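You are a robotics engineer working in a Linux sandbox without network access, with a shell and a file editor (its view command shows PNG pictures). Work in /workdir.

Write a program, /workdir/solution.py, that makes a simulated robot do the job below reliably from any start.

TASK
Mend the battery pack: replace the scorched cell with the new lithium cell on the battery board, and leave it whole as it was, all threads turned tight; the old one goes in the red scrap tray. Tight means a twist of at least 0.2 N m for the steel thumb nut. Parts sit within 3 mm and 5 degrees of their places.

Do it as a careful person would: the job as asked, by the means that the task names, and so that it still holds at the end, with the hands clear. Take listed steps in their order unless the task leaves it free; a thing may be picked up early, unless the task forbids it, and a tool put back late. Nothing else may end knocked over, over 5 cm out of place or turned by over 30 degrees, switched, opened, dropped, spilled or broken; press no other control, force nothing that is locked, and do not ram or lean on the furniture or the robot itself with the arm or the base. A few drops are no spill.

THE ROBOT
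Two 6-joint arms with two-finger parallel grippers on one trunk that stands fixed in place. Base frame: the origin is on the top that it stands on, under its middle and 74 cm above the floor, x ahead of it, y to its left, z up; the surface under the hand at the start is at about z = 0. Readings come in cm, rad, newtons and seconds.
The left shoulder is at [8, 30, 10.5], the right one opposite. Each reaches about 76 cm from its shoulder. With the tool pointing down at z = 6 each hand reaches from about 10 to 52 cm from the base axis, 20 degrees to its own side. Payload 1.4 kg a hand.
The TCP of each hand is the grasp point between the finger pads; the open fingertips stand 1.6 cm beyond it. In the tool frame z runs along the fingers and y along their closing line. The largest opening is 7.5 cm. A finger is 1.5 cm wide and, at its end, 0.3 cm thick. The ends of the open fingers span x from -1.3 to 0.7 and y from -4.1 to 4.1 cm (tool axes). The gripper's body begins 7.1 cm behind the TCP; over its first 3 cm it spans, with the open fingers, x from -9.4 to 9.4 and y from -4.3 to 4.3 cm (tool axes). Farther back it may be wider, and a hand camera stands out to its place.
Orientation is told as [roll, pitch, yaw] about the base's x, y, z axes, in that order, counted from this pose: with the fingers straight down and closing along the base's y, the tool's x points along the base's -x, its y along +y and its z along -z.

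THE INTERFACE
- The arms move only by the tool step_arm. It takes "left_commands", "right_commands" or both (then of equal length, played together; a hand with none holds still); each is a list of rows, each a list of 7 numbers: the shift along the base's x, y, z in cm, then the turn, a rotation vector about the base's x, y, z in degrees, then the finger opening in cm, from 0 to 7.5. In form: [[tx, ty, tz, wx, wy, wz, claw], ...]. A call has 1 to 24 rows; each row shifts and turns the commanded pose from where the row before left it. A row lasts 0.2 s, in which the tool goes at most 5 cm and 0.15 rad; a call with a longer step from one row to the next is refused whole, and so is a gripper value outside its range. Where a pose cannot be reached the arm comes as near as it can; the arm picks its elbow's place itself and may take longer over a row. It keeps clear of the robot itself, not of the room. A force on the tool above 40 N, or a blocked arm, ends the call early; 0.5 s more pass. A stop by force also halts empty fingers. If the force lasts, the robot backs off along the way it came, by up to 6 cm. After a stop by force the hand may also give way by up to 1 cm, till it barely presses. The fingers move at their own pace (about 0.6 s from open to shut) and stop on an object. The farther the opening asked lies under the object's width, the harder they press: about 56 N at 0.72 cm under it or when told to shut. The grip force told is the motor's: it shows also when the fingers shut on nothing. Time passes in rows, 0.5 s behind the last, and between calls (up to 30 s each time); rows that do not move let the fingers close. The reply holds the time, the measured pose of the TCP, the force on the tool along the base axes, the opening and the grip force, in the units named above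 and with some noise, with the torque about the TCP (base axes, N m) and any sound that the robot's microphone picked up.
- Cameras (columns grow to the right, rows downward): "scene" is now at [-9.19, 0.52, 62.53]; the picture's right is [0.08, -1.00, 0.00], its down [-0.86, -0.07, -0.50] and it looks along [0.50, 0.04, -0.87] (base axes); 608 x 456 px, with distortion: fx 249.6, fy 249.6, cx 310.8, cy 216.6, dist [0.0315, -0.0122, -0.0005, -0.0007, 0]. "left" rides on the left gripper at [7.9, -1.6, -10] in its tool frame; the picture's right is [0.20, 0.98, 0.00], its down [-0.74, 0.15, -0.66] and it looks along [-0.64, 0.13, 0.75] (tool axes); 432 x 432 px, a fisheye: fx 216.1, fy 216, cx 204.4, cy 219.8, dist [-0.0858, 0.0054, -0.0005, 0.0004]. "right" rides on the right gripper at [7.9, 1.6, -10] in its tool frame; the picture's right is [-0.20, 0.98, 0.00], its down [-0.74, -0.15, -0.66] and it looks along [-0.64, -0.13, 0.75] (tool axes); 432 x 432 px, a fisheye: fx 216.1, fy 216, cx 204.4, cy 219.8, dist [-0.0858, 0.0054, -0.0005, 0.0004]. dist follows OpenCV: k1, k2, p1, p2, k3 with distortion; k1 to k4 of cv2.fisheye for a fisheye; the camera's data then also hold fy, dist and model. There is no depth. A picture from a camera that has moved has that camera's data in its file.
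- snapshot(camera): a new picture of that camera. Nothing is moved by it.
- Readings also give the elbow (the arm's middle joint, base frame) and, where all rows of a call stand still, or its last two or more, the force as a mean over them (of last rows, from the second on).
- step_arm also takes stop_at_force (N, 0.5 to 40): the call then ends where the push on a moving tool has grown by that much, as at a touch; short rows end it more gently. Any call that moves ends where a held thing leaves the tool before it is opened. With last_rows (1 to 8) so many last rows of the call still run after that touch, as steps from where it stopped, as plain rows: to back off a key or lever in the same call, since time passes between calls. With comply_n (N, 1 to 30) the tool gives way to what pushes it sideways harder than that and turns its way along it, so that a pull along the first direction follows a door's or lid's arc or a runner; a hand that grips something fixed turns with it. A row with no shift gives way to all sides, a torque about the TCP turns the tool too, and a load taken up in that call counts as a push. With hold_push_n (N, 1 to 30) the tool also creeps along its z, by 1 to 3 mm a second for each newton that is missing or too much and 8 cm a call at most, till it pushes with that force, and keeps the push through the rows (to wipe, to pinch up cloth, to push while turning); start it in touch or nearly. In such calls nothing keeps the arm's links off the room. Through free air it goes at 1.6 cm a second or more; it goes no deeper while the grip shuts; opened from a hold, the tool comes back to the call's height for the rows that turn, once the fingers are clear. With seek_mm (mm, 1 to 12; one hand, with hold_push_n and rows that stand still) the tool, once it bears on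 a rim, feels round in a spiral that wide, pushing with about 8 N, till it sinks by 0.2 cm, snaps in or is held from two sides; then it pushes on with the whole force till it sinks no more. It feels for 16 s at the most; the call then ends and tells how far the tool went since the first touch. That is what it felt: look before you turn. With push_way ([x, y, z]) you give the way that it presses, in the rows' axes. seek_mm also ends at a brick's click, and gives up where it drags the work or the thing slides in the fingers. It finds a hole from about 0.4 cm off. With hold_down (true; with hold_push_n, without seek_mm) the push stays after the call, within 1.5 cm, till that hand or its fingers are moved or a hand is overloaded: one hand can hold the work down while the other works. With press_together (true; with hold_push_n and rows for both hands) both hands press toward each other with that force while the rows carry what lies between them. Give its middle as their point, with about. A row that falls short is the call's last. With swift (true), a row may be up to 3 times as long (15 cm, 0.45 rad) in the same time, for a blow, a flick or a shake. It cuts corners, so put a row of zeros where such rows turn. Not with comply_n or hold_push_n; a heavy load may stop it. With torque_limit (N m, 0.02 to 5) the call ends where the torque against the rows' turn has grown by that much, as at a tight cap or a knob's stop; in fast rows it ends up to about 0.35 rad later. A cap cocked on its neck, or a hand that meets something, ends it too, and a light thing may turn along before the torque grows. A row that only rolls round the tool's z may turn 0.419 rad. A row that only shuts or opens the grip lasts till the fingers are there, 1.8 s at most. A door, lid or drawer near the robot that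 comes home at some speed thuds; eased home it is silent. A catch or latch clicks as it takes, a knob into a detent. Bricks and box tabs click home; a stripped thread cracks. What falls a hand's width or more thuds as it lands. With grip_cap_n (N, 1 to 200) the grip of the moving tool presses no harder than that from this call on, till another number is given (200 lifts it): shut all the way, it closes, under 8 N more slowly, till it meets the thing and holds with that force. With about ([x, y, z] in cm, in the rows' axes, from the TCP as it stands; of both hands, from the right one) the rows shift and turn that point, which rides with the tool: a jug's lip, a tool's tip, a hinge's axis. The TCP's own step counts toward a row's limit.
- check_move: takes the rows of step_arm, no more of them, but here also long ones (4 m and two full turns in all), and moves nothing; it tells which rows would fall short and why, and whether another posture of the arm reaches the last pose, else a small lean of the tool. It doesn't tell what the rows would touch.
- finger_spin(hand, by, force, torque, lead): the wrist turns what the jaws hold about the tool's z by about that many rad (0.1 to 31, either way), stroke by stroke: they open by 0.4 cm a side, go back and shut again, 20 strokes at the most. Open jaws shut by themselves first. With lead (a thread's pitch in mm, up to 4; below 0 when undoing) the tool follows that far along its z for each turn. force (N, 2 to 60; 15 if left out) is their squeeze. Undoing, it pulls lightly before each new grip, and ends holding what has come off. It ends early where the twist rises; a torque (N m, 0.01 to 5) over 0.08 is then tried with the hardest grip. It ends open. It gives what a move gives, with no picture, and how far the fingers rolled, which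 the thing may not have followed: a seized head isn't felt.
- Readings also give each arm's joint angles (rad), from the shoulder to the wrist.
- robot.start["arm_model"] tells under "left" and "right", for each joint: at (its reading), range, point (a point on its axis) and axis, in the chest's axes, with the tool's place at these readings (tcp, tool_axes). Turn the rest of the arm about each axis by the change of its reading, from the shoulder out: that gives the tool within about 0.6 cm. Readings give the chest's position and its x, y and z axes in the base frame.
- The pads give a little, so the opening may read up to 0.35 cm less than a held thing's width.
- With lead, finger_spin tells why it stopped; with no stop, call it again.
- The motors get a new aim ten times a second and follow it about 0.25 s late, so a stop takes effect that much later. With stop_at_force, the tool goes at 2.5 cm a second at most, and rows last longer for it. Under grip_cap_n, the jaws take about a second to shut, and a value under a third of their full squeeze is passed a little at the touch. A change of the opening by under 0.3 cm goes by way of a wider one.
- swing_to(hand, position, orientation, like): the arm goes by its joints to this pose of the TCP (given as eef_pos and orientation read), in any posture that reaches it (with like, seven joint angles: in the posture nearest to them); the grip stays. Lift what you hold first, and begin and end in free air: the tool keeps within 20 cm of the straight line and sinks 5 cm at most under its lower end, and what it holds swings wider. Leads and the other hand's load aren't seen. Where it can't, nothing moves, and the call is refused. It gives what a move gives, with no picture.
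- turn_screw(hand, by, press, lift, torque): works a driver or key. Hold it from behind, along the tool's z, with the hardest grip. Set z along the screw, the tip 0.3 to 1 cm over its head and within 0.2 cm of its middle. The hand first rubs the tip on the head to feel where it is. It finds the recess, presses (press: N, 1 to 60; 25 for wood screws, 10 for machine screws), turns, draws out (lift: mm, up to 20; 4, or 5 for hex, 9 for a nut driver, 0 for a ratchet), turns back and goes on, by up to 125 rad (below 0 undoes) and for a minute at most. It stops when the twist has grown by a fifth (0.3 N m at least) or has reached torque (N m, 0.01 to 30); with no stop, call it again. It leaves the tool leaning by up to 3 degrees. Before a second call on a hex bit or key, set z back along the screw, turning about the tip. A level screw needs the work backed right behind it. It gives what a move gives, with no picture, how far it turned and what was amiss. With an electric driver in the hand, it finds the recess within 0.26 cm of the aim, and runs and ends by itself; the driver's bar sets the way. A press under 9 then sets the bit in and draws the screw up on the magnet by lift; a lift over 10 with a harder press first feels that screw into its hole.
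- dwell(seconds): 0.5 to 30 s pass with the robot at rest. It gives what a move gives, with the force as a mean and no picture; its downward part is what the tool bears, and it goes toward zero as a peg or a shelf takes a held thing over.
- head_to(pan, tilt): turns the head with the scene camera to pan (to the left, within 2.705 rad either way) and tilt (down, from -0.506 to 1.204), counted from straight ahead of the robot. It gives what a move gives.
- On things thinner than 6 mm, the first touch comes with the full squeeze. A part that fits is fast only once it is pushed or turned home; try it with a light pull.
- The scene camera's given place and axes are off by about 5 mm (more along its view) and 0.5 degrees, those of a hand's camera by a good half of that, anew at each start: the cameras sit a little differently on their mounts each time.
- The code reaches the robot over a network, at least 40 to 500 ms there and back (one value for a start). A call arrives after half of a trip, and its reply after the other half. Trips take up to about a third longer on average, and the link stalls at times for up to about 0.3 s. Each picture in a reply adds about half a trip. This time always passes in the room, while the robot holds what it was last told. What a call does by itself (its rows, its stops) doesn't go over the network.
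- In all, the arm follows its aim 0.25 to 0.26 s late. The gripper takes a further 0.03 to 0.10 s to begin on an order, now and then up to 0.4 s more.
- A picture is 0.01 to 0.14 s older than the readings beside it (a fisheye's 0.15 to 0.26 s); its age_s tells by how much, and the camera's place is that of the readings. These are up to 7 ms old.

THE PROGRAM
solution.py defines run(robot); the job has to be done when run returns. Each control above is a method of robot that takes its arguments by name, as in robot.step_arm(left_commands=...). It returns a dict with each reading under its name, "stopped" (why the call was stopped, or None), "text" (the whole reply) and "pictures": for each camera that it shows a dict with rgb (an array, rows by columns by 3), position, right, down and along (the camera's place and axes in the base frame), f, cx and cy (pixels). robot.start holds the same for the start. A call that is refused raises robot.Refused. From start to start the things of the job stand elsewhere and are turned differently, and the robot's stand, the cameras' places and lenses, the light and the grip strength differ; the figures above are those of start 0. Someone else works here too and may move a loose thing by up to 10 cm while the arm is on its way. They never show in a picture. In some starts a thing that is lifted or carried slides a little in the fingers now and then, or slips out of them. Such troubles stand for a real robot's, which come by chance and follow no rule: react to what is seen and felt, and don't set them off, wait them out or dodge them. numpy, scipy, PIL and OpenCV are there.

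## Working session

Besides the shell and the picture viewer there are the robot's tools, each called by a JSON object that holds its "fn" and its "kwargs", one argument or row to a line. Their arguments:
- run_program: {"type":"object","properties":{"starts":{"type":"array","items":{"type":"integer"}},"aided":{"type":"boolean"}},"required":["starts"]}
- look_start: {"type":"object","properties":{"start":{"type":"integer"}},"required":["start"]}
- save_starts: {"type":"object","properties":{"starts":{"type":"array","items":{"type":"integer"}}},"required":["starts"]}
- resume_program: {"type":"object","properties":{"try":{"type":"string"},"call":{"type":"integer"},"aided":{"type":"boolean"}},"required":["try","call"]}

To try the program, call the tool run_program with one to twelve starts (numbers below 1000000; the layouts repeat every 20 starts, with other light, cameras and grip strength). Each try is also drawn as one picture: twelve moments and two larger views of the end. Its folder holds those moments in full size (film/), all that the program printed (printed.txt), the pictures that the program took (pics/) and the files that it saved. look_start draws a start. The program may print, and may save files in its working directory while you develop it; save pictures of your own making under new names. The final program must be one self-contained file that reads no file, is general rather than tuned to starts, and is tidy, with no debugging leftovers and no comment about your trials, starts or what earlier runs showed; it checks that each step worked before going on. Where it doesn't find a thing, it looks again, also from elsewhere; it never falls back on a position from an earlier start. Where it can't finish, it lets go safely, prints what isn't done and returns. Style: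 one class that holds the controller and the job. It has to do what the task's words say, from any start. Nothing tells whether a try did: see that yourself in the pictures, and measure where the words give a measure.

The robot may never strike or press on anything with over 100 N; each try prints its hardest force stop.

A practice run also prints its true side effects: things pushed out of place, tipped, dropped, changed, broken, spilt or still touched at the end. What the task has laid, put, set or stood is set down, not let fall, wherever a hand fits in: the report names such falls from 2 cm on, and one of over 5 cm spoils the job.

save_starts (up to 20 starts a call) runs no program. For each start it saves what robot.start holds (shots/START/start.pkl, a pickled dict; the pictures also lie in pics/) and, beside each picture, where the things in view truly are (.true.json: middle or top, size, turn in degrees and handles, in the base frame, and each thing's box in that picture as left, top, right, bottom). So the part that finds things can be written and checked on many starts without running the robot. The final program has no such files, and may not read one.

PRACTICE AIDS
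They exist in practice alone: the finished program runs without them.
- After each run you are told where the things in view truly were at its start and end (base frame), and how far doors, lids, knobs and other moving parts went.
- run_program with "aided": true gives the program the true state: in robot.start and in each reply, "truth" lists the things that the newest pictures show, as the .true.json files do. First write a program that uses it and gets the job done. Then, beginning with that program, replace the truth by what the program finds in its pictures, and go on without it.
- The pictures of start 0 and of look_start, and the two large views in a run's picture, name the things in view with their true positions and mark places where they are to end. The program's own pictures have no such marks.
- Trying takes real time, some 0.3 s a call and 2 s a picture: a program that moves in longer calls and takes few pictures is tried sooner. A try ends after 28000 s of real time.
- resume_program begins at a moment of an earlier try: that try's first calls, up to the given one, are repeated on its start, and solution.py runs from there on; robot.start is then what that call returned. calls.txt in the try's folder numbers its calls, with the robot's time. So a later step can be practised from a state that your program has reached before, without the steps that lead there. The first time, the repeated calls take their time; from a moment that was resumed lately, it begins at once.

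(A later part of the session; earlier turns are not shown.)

```bash
cd /workdir; cat dev/slips.py; python3 dev/slips.py 029; python3 dev/slips.py 028
```

```text
import sys,re,pickle,glob,numpy as np
np.set_printoptions(suppress=True,precision=1,linewidth=200)
for d in sorted(glob.glob('/workdir/runs/%s_start*'%sys.argv[1])):
    L=open(d+'/log.txt').read().split('\n'); mv=pickle.load(open(d+'/moves.pkl','rb'))
    calls=open(d+'/calls.txt').read().split('\n')
    for i,l in enumerate(L):
        if l.startswith('TROUBLE') and 'slipped' in l:
            n=int(re.search(r'# (\d+)',l).group(1)); print(d[-7:],l[8:].replace('RuntimeError','').replace(' slipped out of the fingers',''))
            for x in L[max(0,i-4):i]:
                if x.startswith(' look'): print('     look',re.search(r'TCP (\[.*?\])',x).group(1),re.search(r' w .*',x).group(0))
                elif x.startswith('   #'): print('    ',x[:150])
                elif x.startswith('   hold'): print('    ',re.sub(r'  +',' ',x)[:95])
tart100 screw_on_rightnut ('the right nut') # 421 t 691.5
     look [ -8.18 -15.05   2.82]  w 2.6 # 416 t 682.6
     look [ -8.6  -15.3    5.67]  w 2.6 # 419 t 686.4
      hold 124 right nut True [(26, 0.7), (30, 0.79), (29, 0.76)] d [0. 0. 0.] [0. 0. 0.] [ -8.24 -1
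        #420 step_arm {} | stopped in row 14 (right hand): the held thing left the tool; the commanded pose is now the measured one |  | w 0.0 g 5.1 F [1.9
tart103 take_off_rightnut ('the right nut') # 118 t 219.4
     look [ 0.12 -7.36 14.06]  w 2.57 # 115 t 213.2
      hold 23 right nut True [(32, 0.84), (32, 0.86), (13, 0.33)] d [0. 0. 0.] [0. 0. 0.] [-0.19 -6.
        #117 step_arm {} | stopped in row 15 (right hand): the held thing left the tool; the commanded pose is now the measured one |  | w 0.01 g 43.6 F [-
tart103 take_off_contactbar ('the contact bar') # 264 t 467.1
     look [-0.05 -0.34 12.57]  w 5.01 # 257 t 458.2
     look [-0.18 -0.41 10.56]  w 2.57 # 262 t 463.1
        #263 step_arm {} | stopped in row 7 (right hand): the held thing left the tool; the commanded pose is now the measured one |  | w 0.01 g 0.1 F [0.3
tart103 insert_contactbar ('the contact bar') # 373 t 612.9
     look [ -6.78 -21.72   2.83]  w 2.59 # 370 t 607.5
        #372 step_arm {} | stopped in row 3 (right hand): the held thing left the tool; the commanded pose is now the measured one |  | w 0.0 g 0.2 F [-0.4
tart104 insert_contactbar ('the contact bar') # 340 t 580.1
     look [10.6  19.79  2.93]  w 2.57 # 334 t 572.2
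     look [10.73 19.84  5.88]  w 2.51 # 337 t 575.9
      hold 99 contact bar True [(159, 0.85), (159, 0.85), (145, 0.77)] d [0. 0. 0.] [0. 0. 0.] [10.7
        #339 step_arm {} | stopped in row 10 (left hand): the held thing left the tool; the commanded pose is now the measured one |  | w 0.0 g 14.7 F [1.0
tart104 screw_on_rightnut ('the right nut') # 398 t 675.1
     look [ -8.2  -15.     2.96]  w 2.6 # 393 t 665.9
     look [ -8.41 -15.11   6.19]  w 2.61 # 396 t 669.7
      hold 125 right nut True [(32, 0.82), (31, 0.82), (32, 0.84)] d [0. 0. 0.] [0. 0. 0.] [ -7.95 -
        #397 step_arm {} | stopped in row 16 (right hand): the held thing left the tool; the commanded pose is now the measured one |  | w 0.02 g 0.0 F [0.
tart106 insert_newcell ('the new cell') # 305 t 600.4
     look [ -4.85 -17.67   6.98]  w 1.76 # 299 t 590.7
     look [ -5.06 -17.86  10.36]  w 1.71 # 302 t 595.1
      hold 79 new cell True [(47, 0.87), (46, 0.84), (40, 0.74), (35, 0.56)] d [0. 0. 0.] [0. 0. 0.]
        #304 step_arm {} | stopped in row 10 (right hand): the held thing left the tool; the commanded pose is now the measured one |  | w 0.01 g 0.0 F [0.
tart106 insert_newcell ('the new cell') # 423 t 799.4
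     look [12.46 -1.1   2.97]  w 1.68 # 420 t 792.7
        #422 step_arm {} | stopped in row 3 (right hand): the held thing left the tool; the commanded pose is now the measured one |  | w 0.0 g 42.8 F [-0.
tart106 insert_newcell ('the new cell') # 770 t 1396.8
     look [12.64  0.63  2.97]  w 1.73 # 768 t 1391.7
        #769 step_arm {} | stopped in row 8 (left hand): the held thing left the tool; the commanded pose is now the measured one |  | w 0.0 g 43.2 F [-0.5
tart110 take_off_contactbar ('the contact bar') # 244 t 497.7
     look [-1.18 -0.48 12.41]  w 4.96 # 239 t 489.8
     look [-1.18 -0.39 10.59]  w 2.53 # 242 t 493.2
        #243 step_arm {} | stopped in row 8 (right hand): the held thing left the tool; the commanded pose is now the measured one |  | w 0.0 g 39.0 F [0.0
tart111 insert_newcell ('the new cell') # 439 t 682.0
     look [  6.21 -31.78   5.64]  w 1.72 # 435 t 676.4
      hold 151 new cell True [(44, 0.83), (46, 0.87), (45, 0.87), (14, 0.22)] d [0. 0. 0.] [0. 0. 0.
        #438 step_arm {} | stopped in row 4 (right hand): the held thing left the tool; the commanded pose is now the measured one |  | w 0.0 g 24.3 F [0.1
start54 take_off_leftnut ('the left nut') # 233 t 444.6
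     look [-0.12  5.97 13.53]  w 2.61 # 229 t 439.2
      hold 44 left nut True [(28, 0.78), (29, 0.81), (10, 0.26)] d [0. 0. 0.] [0. 0. 0.] [-0.6 6.27 
        #232 step_arm {} | stopped in row 10 (right hand): the held thing left the tool; the commanded pose is now the measured one |  | w 0.02 g 41.4 F [-
start57 take_off_contactbar ('the contact bar') # 315 t 545.5
     look [-0.39 -0.1  14.4 ]  w 5.02 # 308 t 536.9
     look [ 0.24 -0.42 12.56]  w 5.02 # 310 t 538.6
     look [-0.18 -0.38 10.37]  w 2.59 # 314 t 542.8
start59 insert_newcell ('the new cell') # 294 t 601.5
     look [  7.54 -22.37   6.9 ]  w 1.78 # 288 t 590.6
     look [  7.35 -22.34   9.7 ]  w 1.72 # 291 t 595.1
      hold 78 new cell True [(42, 0.81), (45, 0.85), (42, 0.81), (32, 0.52)] d [0. 0. 0.] [0. 0. 0.]
        #293 step_arm {} | stopped in row 16 (right hand): the held thing left the tool; the commanded pose is now the measured one |  | w 0.0 g 18.0 F [2.
start62 insert_contactbar ('the contact bar') # 388 t 678.6
     look [10.55 26.18  2.83]  w 2.56 # 385 t 672.4
        #387 step_arm {} | stopped in row 3 (left hand): the held thing left the tool; the commanded pose is now the measured one |  | w 0.0 g 0.0 F [0.5, 
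start62 screw_on_rightnut ('the right nut') # 527 t 909.3
     look [ 5.48 -7.07  2.76]  w 2.59 # 524 t 902.4
        #526 step_arm {} | stopped in row 8 (right hand): the held thing left the tool; the commanded pose is now the measured one | heard: thud | w 0.0 g 
start62 screw_on_rightnut ('the right nut') # 581 t 1002.9
     look [ 7.15 -8.94  6.17]  w 2.6 # 577 t 991.9
      hold 218 right nut True [(42, 0.78), (41, 0.77), (43, 0.8)] d [0. 0. 0.] [0. 0. 0.] [ 6.97 -8.
        #580 step_arm {} | stopped in row 24 (right hand): the held thing left the tool; the commanded pose is now the measured one |  | w 0.01 g 8.5 F [0.
```

```bash
cd /workdir; python3 - <<'P'
import re,glob,numpy as np
rows=[]
for d in sorted(glob.glob('runs/030_start*')):
    L=open(d+'/log.txt').read().split('\n')
    for i,l in enumerate(L):
        if l.startswith('DROPPING') and 'cell' in l:
            p=np.array(re.search(r'\[(.*?)\]',l).group(1).split(),float)
            nxt=next((x for x in L[i+1:] if x.startswith(('SOUGHT','DROPPING')) or 'not to be seen' in x),'')
            if nxt.startswith('SOUGHT'):
                q=np.array(re.search(r'\[(.*?)\]',nxt).group(1).split(),float); t=re.search(r'tilt (\d+) in',nxt)
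                rows.append((p[2],'%s %5.1f %5.1f %5.1f -> moved %4.1f tilt %s'%(d[-2:],*p,np.linalg.norm(q[:2]-p[:2]),t and t.group(1))))
            else: rows.append((p[2],'%s %5.1f %5.1f %5.1f -> LOST'%(d[-2:],*p)))
for r in sorted(rows): print(r[1])
P
awk '/SOUGHT new cell \[12.77/{f=1} f{print; n++} n>26{exit}' runs/030_start66/log.txt | cut -c1-190
```

```text
76  -9.8   0.3   9.8 -> moved  0.9 tilt 0
76  -9.8   0.5  10.0 -> moved  0.9 tilt 0
76  -9.5   0.4  10.1 -> moved  3.5 tilt 90
66  -9.7   1.4  10.1 -> moved  5.6 tilt 100
72  -9.9  -1.2  10.2 -> moved  0.7 tilt 0
76  -9.8   0.2  10.2 -> moved  0.8 tilt 0
72  -9.7  -1.0  10.2 -> moved  0.5 tilt 0
70  -9.6  -1.1  10.3 -> LOST
70  -9.5  -1.4  10.5 -> moved  0.7 tilt 0
76  -8.3   0.1  11.0 -> moved  1.2 tilt 0
76  -8.3  -0.1  11.2 -> moved  1.4 tilt 0
76  -8.2  -0.2  11.3 -> moved  1.2 tilt 0
77   0.1  17.0  11.4 -> moved  9.5 tilt 90
72  -8.6  -1.1  12.2 -> moved  0.9 tilt 0
70  -8.1  -1.4  12.6 -> moved  1.4 tilt 0
70  -8.0  -1.3  12.6 -> moved  1.3 tilt 0
70  -7.9  -1.1  13.0 -> moved  1.2 tilt 0
76  -7.0  -0.5  13.2 -> moved  2.5 tilt 0
76  -6.9  -0.4  13.2 -> moved  1.3 tilt 0
76  -6.8  -0.3  13.4 -> moved  2.0 tilt 0
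76  -6.9  -0.5  13.4 -> moved 14.7 tilt 90
69  -0.1  11.7  14.7 -> moved  4.9 tilt 90
70  -6.4  -1.4  15.0 -> moved  1.5 tilt 0
76  -5.5  -0.7  15.6 -> moved  2.1 tilt 0
71   0.4   2.4  16.7 -> moved 14.1 tilt 103
70  -3.2  -1.9  17.4 -> moved  1.2 tilt 0
74  -4.9  -1.5  17.4 -> moved  3.9 tilt 90
76  -1.3  -1.6  17.5 -> moved  1.3 tilt 0
66  -3.2   0.2  17.6 -> moved 11.2 tilt 101
74  -3.7  -1.6  17.6 -> moved  4.4 tilt 90
68  -3.7  -1.6  17.6 -> LOST
72   1.6  -2.2  17.6 -> moved  2.7 tilt 117
68  -2.4  -1.8  17.6 -> moved  1.8 tilt 117
66  -4.8   0.4  17.6 -> moved  8.8 tilt 103
76  -4.1  -1.0  17.6 -> moved 14.6 tilt 90
70  -3.2  -1.9  17.7 -> moved  1.3 tilt 0
74   1.4  -2.6  17.7 -> moved 15.8 tilt 79
72  -3.7  -1.6  17.7 -> LOST
76  -2.7  -1.3  17.7 -> moved  4.3 tilt 84
70  -1.6  -2.0  17.8 -> moved  1.3 tilt 0
70  -3.2  -1.7  17.8 -> moved  1.2 tilt 0
76  -1.3  -1.8  17.8 -> moved  0.7 tilt 0
73   0.1   9.6  18.2 -> moved  6.8 tilt 90
67  -0.3   9.6  18.3 -> moved  7.7 tilt 90
75  -0.7   4.5  18.3 -> moved 23.3 tilt 90
69  -3.5  -7.3  18.4 -> moved  9.4 tilt 90
66  -0.6  -3.8  18.9 -> moved  2.1 tilt 90
70  -4.9 -10.4  18.9 -> moved  0.8 tilt 0
76  -0.3  -4.7  19.1 -> moved  3.4 tilt 90
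68   1.0   6.9  19.2 -> moved  2.5 tilt 0
SOUGHT new cell [12.77 13.41  1.9 ] tilt [ -0.8 -57.3] yaw -51.8 ERR [ 0.07  0.11 -0.  ] true yaw 89.0 tilt 90 in 7
PICK new cell right lean 0.72 yaw 89 [12.77 13.41  1.9 ] tilt [ -0.8 -57.3] yaw -51.8
 look 179 r 138 0.81 79/110  d 0.13 off [-0.19 -0.23 -0.39] [-0.6  0.5  0.3] pack [0.09 0.01] 0.2 TCP [11.93 10.32 12.99] tilt [ -0.6 -37.5] yaw 88.8 w 4.19 # 358 t 546.5
   find 180 still_there new cell True [(87, 0.89), (87, 0.89)] [12.7  13.42  1.9 ] tilt [ -0.1 -57.3] yaw -42.1 ERR [-0.    0.12  0.  ] true yaw 89.0 tilt 90
 look 181 r 98 0.82 58/78  d 0.21 off [0.05 0.08 0.16] [-0.2 -0.   0.4] pack [ 0.09 -0.01] 0.1 TCP [12.46 10.93  5.23] tilt [  1.1 -36.8] yaw 90.5 w 4.19 # 360 t 549.0
   find 182 still_there new cell True [(45, 0.46)] [12.84 13.39  1.9 ] tilt [ -2.4 -57.2] yaw -48.4 ERR [0.14 0.09 0.  ] true yaw 89.0 tilt 90
   trim [-0.02 -0.03 -0.06] -> [-0.02 -0.03 -0.06  0.  ] in 0
 look 183 r 70 0.84 33/46 nopack d 0.23 off [ 0.09 -0.08 -0.05] [-0.1  0.   0.3] pack [ 0.09 -0.01] 0.1 TCP [12.82 10.92  2.74] tilt [ -1.5 -37.7] yaw 87.9 w 1.69 # 363 t 553.0
 look 184 r 92 0.83 55/73  d 0.19 off [ 0.05 -0.07 -0.04] [-0. -0.  0.] pack [ 0.06 -0.03] -0.0 TCP [12.61 10.77  5.85] tilt [ -1.2 -37.3] yaw 87.8 w 1.68 # 366 t 557.0
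   hold 185 new cell True [(8, 0.22), (21, 0.66), (23, 0.68), (7, 0.09)] d [0.43 0.01 0.47] [ 0.  11.2  0. ] [12.69 13.21  4.35] tilt [ -2.1 -56.1] yaw -94.3 ERR [ 0.09  0.01 -0.75] true yaw
SET new cell [-9.   -1.5   4.25] tilt [-0. -0.] yaw -30.1
 look 186 r 601 0.81 441/559  d 0.04 off [-0.    0.    0.02] [-0.1 -0.1 -0.1] pack [0.04 0.01] 0.0 TCP [-9.97 -1.11  8.51] tilt [-29.8  17.5] yaw 149.9 w 1.68 # 371 t 566.2
   hold 187 new cell True [(19, 0.58), (34, 1.0), (32, 1.0), (10, 0.4)] d [ 0.14 -0.04  0.22] [0.4 4.3 0.2] [-8.94 -1.69  5.72] tilt [-3.3  1.7] yaw -30.1 ERR [ 0.76 -0.39 -0.28] true yaw 2.
 look 188 r 608 0.82 435/544  d 0.04 off [-0.12  0.11 -0.05] [-0.2  0.1  0.2] pack [0.03 0.03] 0.1 TCP [-10.08  -0.96  10.58] tilt [-27.4  16. ] yaw 150.2 w 3.77 # 375 t 572.3
   find 189 still_there new cell False [(0, 0.0)]
   #376 step_arm {} | None | heard: thud | w 3.77 g 0.0 F [-2.7, -0.7, -1.2] M [0.03, -0.04, 0.0] t 578.4
 look 190 l 620 0.89 450/527  d 0.06 off [-0.03 -0.01  0.  ] [-0.   0.1  0.1] pack [0.01 0.02] -0.0 TCP [-9.18 -1.55 14.2 ] tilt [-9.8 16.9] yaw -60.3 w 7.51 # 380 t 583.5
 look 191 r 503 0.8 393/506  d 0.04 off [-0.05 -0.03 -0.01] [0.  0.  0.1] pack [ 0.08 -0.01] -0.1 TCP [-9.4  -1.6  14.25] tilt [ -9.3 -16.9] yaw 59.9 w 7.5 # 384 t 591.8
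   find 193 examine new cell False [(8, 0.08), (5, 0.05)]
   find 195 spot new cell False []
 look 196 r 379 0.83 285/358  d 0.16 off [ 0.   -0.09  0.1 ] [-0.2 -0.2 -0.1] pack [-0.04  0.05] -0.0 TCP [-4.07 -3.99 14.44] tilt [  5.  -19.1] yaw 105.0 w 7.5 # 389 t 602.1
   find 197 spot new cell False []
 look 198 r 396 0.88 272/321  d 0.03 off [-0.17  0.2   0.16] [ 0.1 -0.1  0.4] pack [-0.05  0.03] 0.1 TCP [ 3.74 -3.77 14.45] tilt [ -5.  -19.2] yaw 75.5 w 7.5 # 392 t 605.7
   find 199 spot new cell False []
 look 200 l 466 0.88 318/382  d 0.06 off [0.04 0.16 0.12] [-0.1 -0.   0.1] pack [-0.   0.1] -0.0 TCP [ 4.04  5.15 14.57] tilt [-9.9 17.1] yaw -59.9 w 7.51 # 396 t 614.1
   find 201 spot new cell False [(24, 0.26)]
 look 202 l 624 0.86 494/586  d 0.06 off [ 0.05 -0.14  0.11] [-0.1  0.3 -0. ] pack [ 0.09 -0.  ] -0.1 TCP [-3.88  4.83 14.46] tilt [-18.7  -4.9] yaw 15.0 w 7.51 # 399 t 619.2
```

```bash
cd /workdir; cat m.sh; grep -n "hold 187\|hold 185" runs/030_start66/log.txt | cut -c150-260; ./m.sh 030_start66 4 0.45 183 185 187 189; cp v/m.png v/m1.png; awk '/DROPPING right nut/{f=1} f{print; n++} n>22{exit}' runs/030_start67/log.txt | cut -c1-200
```

```text
#!/bin/bash
# m.sh run cols scale k1 k2 ... -> v/m.png
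python3 - "$@" <<'P'
import sys,glob,cv2,numpy as np
run,cols,sc=sys.argv[1],int(sys.argv[2]),float(sys.argv[3])
ims=[]
for k in sys.argv[4:]:
    f=glob.glob('/workdir/runs/%s/d%03d_*.jpg'%(run,int(k)))[0]; im=cv2.imread(f)
    if im.shape[1]>900: im=im[120:620,350:850]
    im=cv2.resize(im,(int(864*sc),)*2,interpolation=cv2.INTER_AREA); cv2.putText(im,f.split('/')[-1][:-4],(3,14),0,0.5,(0,255,255),1); ims.append(im)
while len(ims)%cols: ims.append(np.zeros_like(ims[0]))
cv2.imwrite('/workdir/v/m.png',np.vstack([np.hstack(ims[i:i+cols]) for i in range(0,len(ims),cols)]))
P
1] yaw -94.3 ERR [ 0.09  0.01 -0.75] true yaw 87.0 tilt 90
yaw -30.1 ERR [ 0.76 -0.39 -0.28] true yaw 2.0 tilt 12
DROPPING right nut at [ -4.38 -11.12  11.8 ]
DROP at row 5 of 12
TROUBLE cycle_rightnut RuntimeError('the right nut slipped out of the fingers') # 459 t 869.9
STATE t3 at call 459
STEP cycle_rightnut # 464 t 878.0
   find 152 spot right nut True [(37, 0.5), (38, 0.62), (53, 0.87), (53, 0.82), (50, 0.65), (28, 0.37)] [8.61 5.52 2.7 ] tilt [ 0. -0.] yaw -0.0 ERR [16.21 -6.98  1.  ] true yaw -81.0 tilt 0
 look 153 l 306 0.88 154/193  d 0.06 off [0.01 0.07 0.02] [ 0.1 -0.  -0.1] pack [-0.93  0.22] 6.5 TCP [ 8.8   5.44 14.52] tilt [-21.7  21.6] yaw -45.2 w 7.47 # 468 t 885.2
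 look 154 r 137 0.85 72/96  d 0.18 off [-0.29 -0.28  0.06] [-0.2 -0.4 -0. ] pack [-1.02  0.17] 6.4 TCP [ 8.49  5.23 14.65] tilt [-21.7 -21. ] yaw 44.7 w 7.44 # 472 t 893.1
   find 156 examine right nut False [(15, 0.19), (21, 0.44), (27, 0.51), (27, 0.59), (24, 0.3), (31, 0.46)]
   find 157 spot right nut True [(37, 0.5), (38, 0.62), (53, 0.82), (50, 0.65), (28, 0.37), (49, 0.64)] [ 8.72 -8.1   2.7 ] tilt [ 0. -0.] yaw -0.0 ERR [11.92  2.2   0.7 ] true yaw -29.0 tilt 34
 look 158 r 325 0.84 209/257  d 0.05 off [-0.17  0.22  0.13] [ 0.2 -0.4  0.2] pack [-0.95  0.26] 6.6 TCP [ 8.36 -7.95 13.79] tilt [-16.7  -9.6] yaw 30.2 w 7.44 # 475 t 898.0
   find 159 examine right nut True [(22, 0.58), (32, 0.73), (32, 0.38), (33, 0.38), (26, 0.42), (40, 0.66)] [ 9.05 -8.67  2.7 ] tilt [0. 0.] yaw 0.0 ERR [12.25  1.63  0.7 ] true yaw -29.0 tilt 34
SOUGHT right nut [ 9.05 -8.67  2.7 ] tilt [0. 0.] yaw 0.0 ERR [12.25  1.63  0.7 ] true yaw -29.0 tilt 34 in 20
PICK right nut right lean 0.16 yaw 30 [ 9.05 -8.67  2.7 ] tilt [0. 0.] yaw 0.0
 look 160 r 368 0.83 230/297  d 0.03 off [-0.18  0.25  0.23] [ 0.1 -0.5 -0. ] pack [-0.95  0.32] 6.6 TCP [ 8.25 -8.67 14.51] tilt [-8.3 -4.8] yaw 30.4 w 5.03 # 480 t 903.5
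   find 161 still_there right nut True [(33, 0.7), (34, 0.69)] [ 9.21 -8.61  2.7 ] tilt [-0. -0.] yaw 0.1 ERR [12.41  1.69  0.7 ] true yaw -29.0 tilt 34
 look 162 r 231 0.82 129/166  d 0.02 off [0.01 0.01 0.07] [-0.1 -0.5 -0.1] pack [-0.98  0.26] 6.6 TCP [ 9.08 -8.9   6.5 ] tilt [-8.9 -4.9] yaw 29.6 w 5.03 # 482 t 906.0
   find 163 still_there right nut True [(27, 0.65)] [ 8.85 -8.71  2.7 ] tilt [-0. -0.] yaw 0.1 ERR [12.05  1.59  0.7 ] true yaw -29.0 tilt 34
   trim [-0.36 -0.15 -0.01] -> [ 0.07  0.06 -0.1   0.  ] in 4
 look 164 r 206 0.84 107/137  d 0.02 off [ 0.1  -0.16  0.01] [ 0.   0.3 -0.2] pack [-0.96  0.32] 6.6 TCP [ 8.48 -9.12  4.03] tilt [-7.2 -4.5] yaw 29.6 w 2.5 # 489 t 914.8
TROUBLE cycle_rightnut RuntimeError('the right nut slipped out of the fingers') # 490 t 917.7
STATE t4 at call 490
STEP cycle_rightnut # 495 t 924.7
```

View /workdir/v/m1.png

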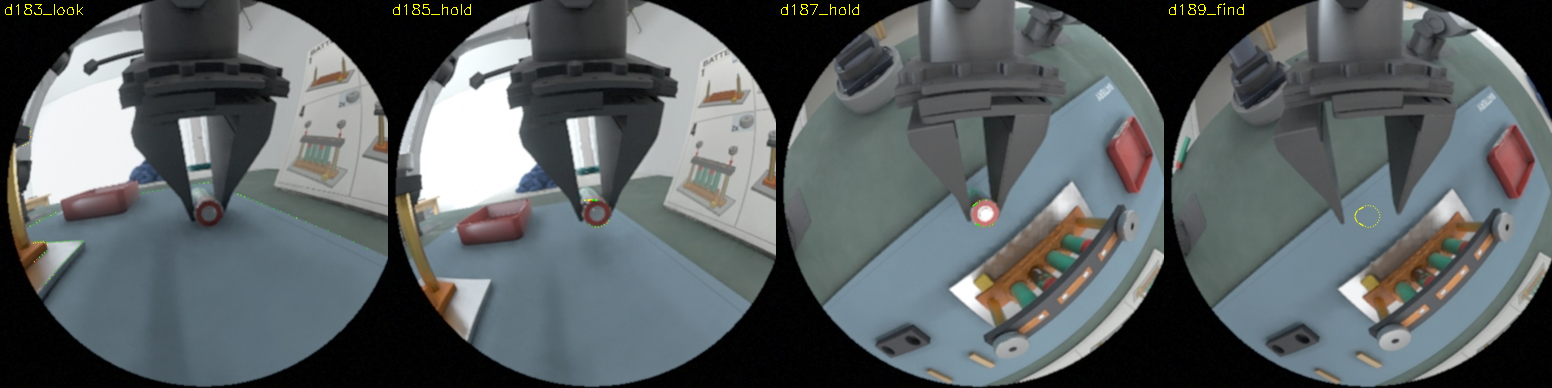

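```bash
cd /workdir; ./m.sh 030_start67 3 0.55 157 159 163; cp v/m.png v/m1.png; python3 - <<'P'
import cv2,glob,numpy as np
ims=[]
for n in (69,71,73,74,75,77):
    L=open('/workdir/runs/030_start%d/log.txt'%n).read().split('\n')
    key={69:'SOUGHT new cell [ -3.27',71:'SOUGHT contact bar [7.33',73:'SOUGHT scorched',74:'SOUGHT new cell [-2.82',75:'SOUGHT scorched',77:'SOUGHT contact bar [ 5.9'}[n]
    i=[i for i,l in enumerate(L) if l.startswith(key)][0]; k=int(L[i-1].split()[1])
    im=cv2.imread(glob.glob('/workdir/runs/030_start%d/d%03d_*.jpg'%(n,k))[0]); im=cv2.resize(im[150:750,130:730],(480,480),interpolation=cv2.INTER_AREA); cv2.putText(im,'%d/%d'%(n,k),(3,14),0,.5,(0,255,255),1); ims.append(im)
cv2.imwrite('/workdir/v/m2.png',np.vstack([np.hstack(ims[:3]),np.hstack(ims[3:])]))
P
awk '/SOUGHT new cell \[ -3.27/{f=1} f{print; n++} n>24{exit}' runs/030_start69/log.txt | cut -c1-220
```

```text
SOUGHT new cell [ -3.27 -16.66   1.9 ] tilt [-21.5 -53.1] yaw -124.1 ERR [0.03 0.04 0.  ] true yaw 68.0 tilt 90 in 25
PICK new cell right lean 0.72 yaw 68 [ -3.27 -16.66   1.9 ] tilt [-21.5 -53.1] yaw -124.1
 look 196 r 396 0.86 203/241  d 0.03 off [-0.08  0.01  0.13] [ 0.3 -0.2  0.3] pack [-0.58  0.07] 9.3 TCP [ -4.3  -18.89  14.45] tilt [-14.4 -35.2] yaw 68.5 w 4.15 # 555 t 903.0
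   find 197 still_there new cell True [(84, 0.88), (84, 0.86)] [ -3.3  -16.62   1.9 ] tilt [-21.6 -53.1] yaw -125.4 ERR [-0.    0.08 -0.  ] true yaw 68.0 tilt 90
 look 198 r 284 0.86 105/131  d 0.02 off [ 0.2  -0.    0.04] [ 0.1 -0.2  0.2] pack [-0.56  0.08] 8.8 TCP [ -4.1  -18.89   5.9 ] tilt [-13.4 -34.9] yaw 68.2 w 4.15 # 557 t 905.0
   find 199 still_there new cell True [(68, 0.72), (68, 0.75)] [ -3.24 -16.57   1.9 ] tilt [-21.8 -53. ] yaw -117.3 ERR [0.06 0.13 0.  ] true yaw 68.0 tilt 90
   #558 step_arm {} | stopped in row 6 (right hand): the force on the tool passed its limit at 40 N (the readings are from after the stop); the commanded pose is now the measured one |  | w 4.15 g 0.1 F [1.6, 1.2, -1.2] 
TROUBLE cycle_newcell RuntimeError('the right arm was stopped on its way') # 559 t 908.4
STATE t5 at call 559
STEP cycle_newcell # 562 t 914.7
PICK new cell right lean 0.72 yaw 68 [ -3.24 -16.57   1.9 ] tilt [-21.8 -53. ] yaw -117.3
 look 201 r 405 0.86 206/254  d 0.03 off [ 0.11 -0.13  0.  ] [ 0.  -0.1 -0.4] pack [-0.58  0.08] 9.1 TCP [ -4.4  -19.18  14.38] tilt [-14.8 -34.4] yaw 66.8 w 4.15 # 565 t 920.0
   find 202 still_there new cell True [(85, 0.89), (89, 0.91)] [ -3.29 -16.62   1.9 ] tilt [-21.6 -53.1] yaw -110.3 ERR [ 0.01  0.08 -0.  ] true yaw 68.0 tilt 90
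 look 203 r 267 0.81 89/127  d 0.02 off [-0.03 -0.    0.04] [0.1 0.  0. ] pack [-0.63  0.05] 9.0 TCP [ -4.51 -19.2    5.88] tilt [-13.2 -34.5] yaw 68.3 w 4.15 # 567 t 922.0
   find 204 still_there new cell True [(75, 0.78), (75, 0.82)] [ -3.22 -16.54   1.9 ] tilt [-21.9 -53. ] yaw -99.4 ERR [ 0.08  0.16 -0.  ] true yaw 68.0 tilt 90
   trim [-0.42 -0.26 -0.46] -> [-0.34 -0.27 -0.44  0.  ] in 4
TROUBLE cycle_newcell RuntimeError('the new cell could not be lifted') # 574 t 930.7
STATE t6 at call 574
STEP cycle_newcell # 577 t 937.0
 look 206 l 399 0.82 238/315  d 0.05 off [-0.    0.02 -0.02] [-0.   0.  -0.1] pack [-0.53  0.14] 8.7 TCP [-0.86 -0.78 14.  ] tilt [-14.1  13.3] yaw -44.6 w 7.44 # 580 t 941.8
 look 207 r 340 0.77 223/315  d 0.04 off [-0.01 -0.02  0.01] [-0.1  0.1  0. ] pack [-0.54  0.09] 9.1 TCP [-0.28 -0.71 14.11] tilt [ -9.5 -17. ] yaw 59.5 w 7.47 # 584 t 949.3
   find 209 examine new cell False [(3, 0.06), (2, 0.04)]
   find 211 spot new cell True [(73, 0.74)] [ -3.95 -16.33   1.9 ] tilt [ -9.2 -56.6] yaw -113.3 ERR [-0.05  0.07  0.  ] true yaw 76.0 tilt 90
 look 212 r 368 0.89 157/190  d 0.03 off [ 0.02 -0.02  0.02] [0.  0.1 0.1] pack [-0.52  0.12] 8.8 TCP [ -4.14 -16.59  14.09] tilt [-13.2 -13.5] yaw 44.4 w 7.47 # 589 t 957.9
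 look 213 r 308 0.9 139/158  d 0.04 off [ 0.03 -0.03 -0.03] [-0.   0.1 -0.2] pack [-0.48  0.14] 8.7 TCP [ -4.32 -16.73  14.08] tilt [-16.2  10.6] yaw -30.1 w 7.47 # 592 t 961.9
```

View /workdir/v/m1.png

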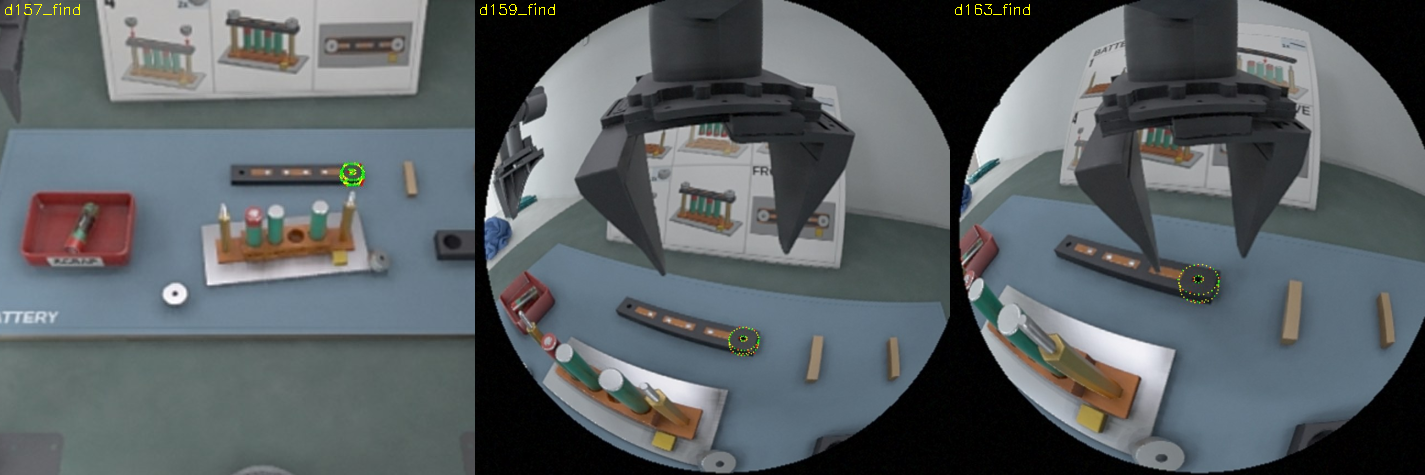

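View /workdir/v/m2.png

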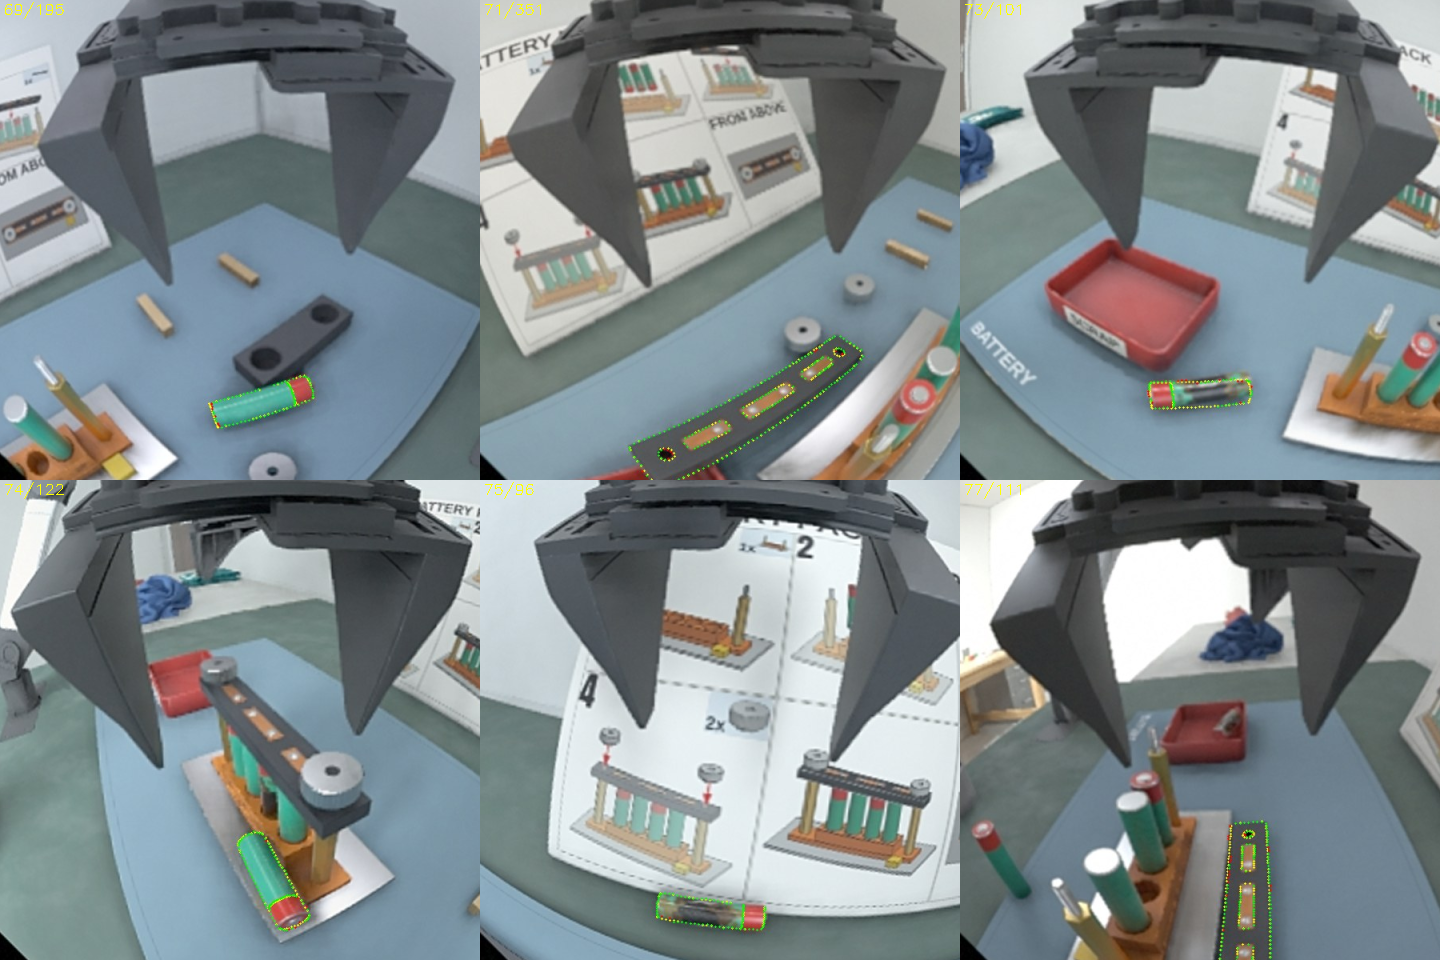

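```bash
cd /workdir; awk '/DROPPING contact bar/{f=1} f{print; n++} n>40{exit}' runs/030_start71/log.txt | grep -v "^ look" | cut -c1-210; echo; grep -B12 "SOUGHT contact bar \[7.33" runs/030_start71/log.txt | cut -c1-200; echo; grep -B8 -A3 "SOUGHT scorched" runs/030_start73/log.txt | cut -c1-220; ls runs/030_start73/*.pkl runs/030_start71/*.pkl
```

```text
DROPPING contact bar at [6.56 4.87 9.12]
DROP at row 5 of 13
TROUBLE cycle_contactbar RuntimeError('the contact bar slipped out of the fingers') # 418 t 697.6
STATE t3 at call 418
STEP cycle_contactbar # 423 t 705.0
   find 139 spot contact bar True [(47, 0.29), (142, 0.71), (89, 0.4), (43, 0.33), (60, 0.37), (36, 0.44)] [8.67 6.07 1.5 ] tilt [-0.  0.] yaw -11.5 ERR [ 1.47 -0.13 -1.8 ] true yaw -1.0 tilt 13
   find 143 examine contact bar False [(60, 0.25), (45, 0.2), (115, 0.52), (111, 0.5), (41, 0.24), (47, 0.29)]
   find 144 spot contact bar True [(47, 0.29), (34, 0.42), (60, 0.37), (34, 0.27), (73, 0.37), (38, 0.27)] [2.4  3.49 2.05] tilt [-0.  0.] FLIP yaw 146.1 ERR [-4.8  -2.71 -1.25] true yaw -1.0 tilt 13
   find 148 examine contact bar False [(36, 0.28), (17, 0.14), (36, 0.29), (23, 0.19), (36, 0.3), (18, 0.16)]
   find 149 spot contact bar True [(47, 0.29), (60, 0.37), (34, 0.27), (73, 0.37), (43, 0.27), (42, 0.3)] [24.9  -6.92  7.5 ] tilt [ 0. -0.] FLIP yaw -173.2 ERR [ 17.7  -13.12   4.2 ] true yaw -1.0 tilt 13
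   find 151 examine contact bar False [(56, 0.31), (39, 0.27), (18, 0.23), (19, 0.15), (34, 0.19), (7, 0.06)]
   find 153 spot contact bar True [(17, 0.26), (59, 0.8), (33, 0.32), (8, 0.15), (19, 0.18), (29, 0.31)] [9.74 8.31 1.5 ] tilt [-0.  0.] FLIP yaw 165.1 ERR [ 2.54  2.11 -1.8 ] true yaw -1.0 tilt 13
   find 157 examine contact bar False [(42, 0.21), (43, 0.22), (37, 0.22), (33, 0.2), (10, 0.08), (29, 0.15)]
   find 158 spot contact bar True [(17, 0.26), (33, 0.32), (8, 0.15), (19, 0.18), (27, 0.25), (45, 0.7)] [10.44 10.92  1.5 ] tilt [-0.  0.] FLIP yaw 165.1 ERR [ 3.24  4.72 -1.8 ] true yaw -1.0 tilt 13
   find 162 examine contact bar False [(35, 0.18), (42, 0.21), (20, 0.12), (14, 0.09), (36, 0.19), (44, 0.24)]
   find 163 spot contact bar False [(17, 0.26), (33, 0.32), (8, 0.15), (19, 0.18), (24, 0.23), (35, 0.3)]
   find 165 spot contact bar True [(11, 0.1), (15, 0.31), (23, 0.29), (14, 0.18), (24, 0.26), (27, 0.23)] [-2.74 -1.76  2.05] tilt [-0.  0.] FLIP yaw 178.9 ERR [-9.94 -7.96 -1.25] true yaw -1.0 tilt 13
   find 169 examine contact bar False [(92, 0.47), (90, 0.46), (69, 0.43), (73, 0.45), (69, 0.43), (72, 0.44)]
   find 170 spot contact bar True [(11, 0.1), (15, 0.31), (16, 0.2), (23, 0.27), (26, 0.22), (19, 0.21)] [-2.79 -4.61  2.05] tilt [0. 0.] FLIP yaw 179.0 ERR [ -9.99 -10.81  -1.25] true yaw -1.0 tilt 13
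   find 174 examine contact bar False [(68, 0.35), (62, 0.32), (18, 0.14), (16, 0.13)]
   find 175 spot contact bar False [(11, 0.1), (15, 0.31), (23, 0.29), (12, 0.15), (26, 0.22), (27, 0.28)]
   find 177 spot contact bar False [(45, 0.3), (36, 0.29), (22, 0.25), (13, 0.17), (18, 0.14), (28, 0.33)]
   find 179 spot contact bar True [(26, 0.37), (19, 0.22), (23, 0.25), (18, 0.21), (21, 0.23), (34, 0.45)] [13.31 13.37  1.5 ] tilt [-0.  0.] FLIP yaw 120.2 ERR [ 6.11  7.17 -1.8 ] true yaw -1.0 tilt 13

 look 340 r 94 0.83 0/0 nopack d 0.05 off [ 0.03  0.02 -0.05] [-0.  -0.  -0.2] pack [0.19 0.17] -1.2 TCP [  3.03 -33.2   14.58] tilt [-16.9  10. ] yaw -30.3 w 7.46 # 716 t 1892.4
   find 341 spot contact bar True [(9, 0.19), (48, 0.39), (12, 0.18), (5, 0.08), (33, 0.34), (41, 0.22)] [ 22.99 -12.78   7.5 ] tilt [0. 0.] FLIP yaw -163.6 ERR [ 15.79 -18.98   4.2 ] true yaw -1.0 ti
 look 342 r 42 1.0 0/0 LOST d 0.47 off [ 0.09 -0.01  0.04] [-0.  -0.2 -0.3] pack [0.19 0.17] -1.2 TCP [ 23.03 -12.48  14.35] tilt [-19.9  -0.2] yaw -0.1 w 7.46 # 719 t 1902.9
   find 343 examine contact bar False [(38, 0.19), (20, 0.16), (22, 0.18), (21, 0.27), (33, 0.18), (15, 0.12)]
   find 344 spot contact bar False [(9, 0.19), (12, 0.18), (5, 0.08), (33, 0.34), (41, 0.22), (53, 0.27)]
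TROUBLE cycle_contactbar RuntimeError('the contact bar is not to be seen') # 719 t 1902.9
STATE t5 at call 719
STEP cycle_contactbar # 722 t 1918.6
   find 347 spot contact bar True [(59, 0.36), (143, 0.72), (87, 0.39), (63, 0.39), (41, 0.32), (35, 0.43)] [8.66 6.07 1.5 ] tilt [ 0. -0.] yaw -11.5 ERR [ 1.46 -0.13 -1.8 ] true yaw -1.0 tilt 13
 look 348 r 172 0.72 108/174  d 0.12 off [ 0.04 -0.08 -0.  ] [-0.   0.1  0. ] pack [0.18 0.06] -1.1 TCP [ 8.8   5.66 13.91] tilt [-13.4 -13.7] yaw 45.0 w 7.46 # 726 t 1933.0
 look 349 r 368 0.83 229/286  d 0.06 off [ 0.02 -0.04 -0.  ] [ 0.   0.1 -0. ] pack [0.22 0.18] -1.2 TCP [ 8.57  6.17 14.44] tilt [-15.9  10.1] yaw -30.1 w 7.46 # 730 t 1937.7
   find 351 examine contact bar True [(62, 0.26), (61, 0.27), (109, 0.49), (110, 0.5), (41, 0.24), (51, 0.31)] [7.33 6.24 3.19] tilt [ -2.6 -12.4] yaw -2.0 ERR [ 0.13  0.04 -0.11] true yaw -1.0 tilt 1
SOUGHT contact bar [7.33 6.24 3.19] tilt [ -2.6 -12.4] yaw -2.0 ERR [ 0.13  0.04 -0.11] true yaw -1.0 tilt 13 in 19

 look 91 r 410 0.84 237/317  d 0.05 off [ 0.09 -0.16  0.07] [-0.1  0.4 -0.3] pack [ 0.33 -0.06] 2.0 TCP [ 0.47 -1.55 14.31] tilt [-16.2  10. ] yaw -30.2 w 7.53 # 342 t 611.1
   find 93 examine scorched cell False [(15, 0.27), (15, 0.27)]
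   find 95 spot scorched cell False []
 look 96 r 446 0.88 251/303  d 0.04 off [ 0.08 -0.08 -0.09] [-0.2  0.2 -0.1] pack [ 0.39 -0.13] 2.2 TCP [-3.7  -3.9  14.14] tilt [-17.1  -9.5] yaw 29.9 w 7.53 # 347 t 619.0
   find 97 spot scorched cell True [(61, 0.62)] [-3.63 15.05  1.9 ] tilt [-29.6  49. ] yaw 72.2 ERR [-0.13 -0.25 -0.  ] true yaw -50.0 tilt 90
 look 98 l 312 0.85 162/210  d 0.1 off [-0.02  0.12  0.  ] [-0.2 -0.1 -0. ] pack [ 0.34 -0.02] 2.3 TCP [-3.51 15.19 14.51] tilt [-10.2  17.3] yaw -59.9 w 7.49 # 351 t 626.5
 look 99 l 340 0.9 235/268  d 0.1 off [ 0.02  0.03 -0.02] [-0.1  0.2 -0.2] pack [ 0.41 -0.11] 2.3 TCP [-3.54 15.03 14.2 ] tilt [-18.6  -4.9] yaw 15.0 w 7.49 # 354 t 630.7
   find 101 examine scorched cell True [(52, 0.53), (55, 0.57), (89, 0.91), (63, 0.64)] [-3.48 15.4   1.4 ] tilt [-36.5  43.5] yaw 67.6 ERR [ 0.02  0.1  -0.5 ] true yaw -50.0 tilt 90
SOUGHT scorched cell [-3.48 15.4   1.4 ] tilt [-36.5  43.5] yaw 67.6 ERR [ 0.02  0.1  -0.5 ] true yaw -50.0 tilt 90 in 28
TROUBLE scrap RuntimeError('the scorched cell is out of reach') # 354 t 630.7
STATE t2 at call 354
STEP scrap # 357 t 636.4
runs/030_start71/moves.pkl
runs/030_start71/state_cycle_contactbar.pkl
runs/030_start71/state_find_scorched.pkl
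runs/030_start71/state_flip_contactbar.pkl
runs/030_start71/state_scrap.pkl
runs/030_start71/state_t1.pkl
runs/030_start71/state_t2.pkl
runs/030_start71/state_t3.pkl
runs/030_start71/state_t4.pkl
runs/030_start71/state_t5.pkl
runs/030_start71/state_take_off_contactbar.pkl
runs/030_start71/state_take_off_leftnut.pkl
runs/030_start71/state_take_off_rightnut.pkl
runs/030_start71/state_warm_up.pkl
runs/030_start71/state_withdraw.pkl
runs/030_start71/views.pkl
runs/030_start73/moves.pkl
runs/030_start73/state_cycle_contactbar.pkl
runs/030_start73/state_find_scorched.pkl
runs/030_start73/state_flip_contactbar.pkl
runs/030_start73/state_scrap.pkl
runs/030_start73/state_t1.pkl
runs/030_start73/state_t2.pkl
runs/030_start73/state_t3.pkl
runs/030_start73/state_t4.pkl
runs/030_start73/state_t5.pkl
runs/030_start73/state_t6.pkl
runs/030_start73/state_take_off_contactbar.pkl
runs/030_start73/state_take_off_leftnut.pkl
runs/030_start73/state_take_off_rightnut.pkl
runs/030_start73/state_warm_up.pkl
runs/030_start73/views.pkl
```

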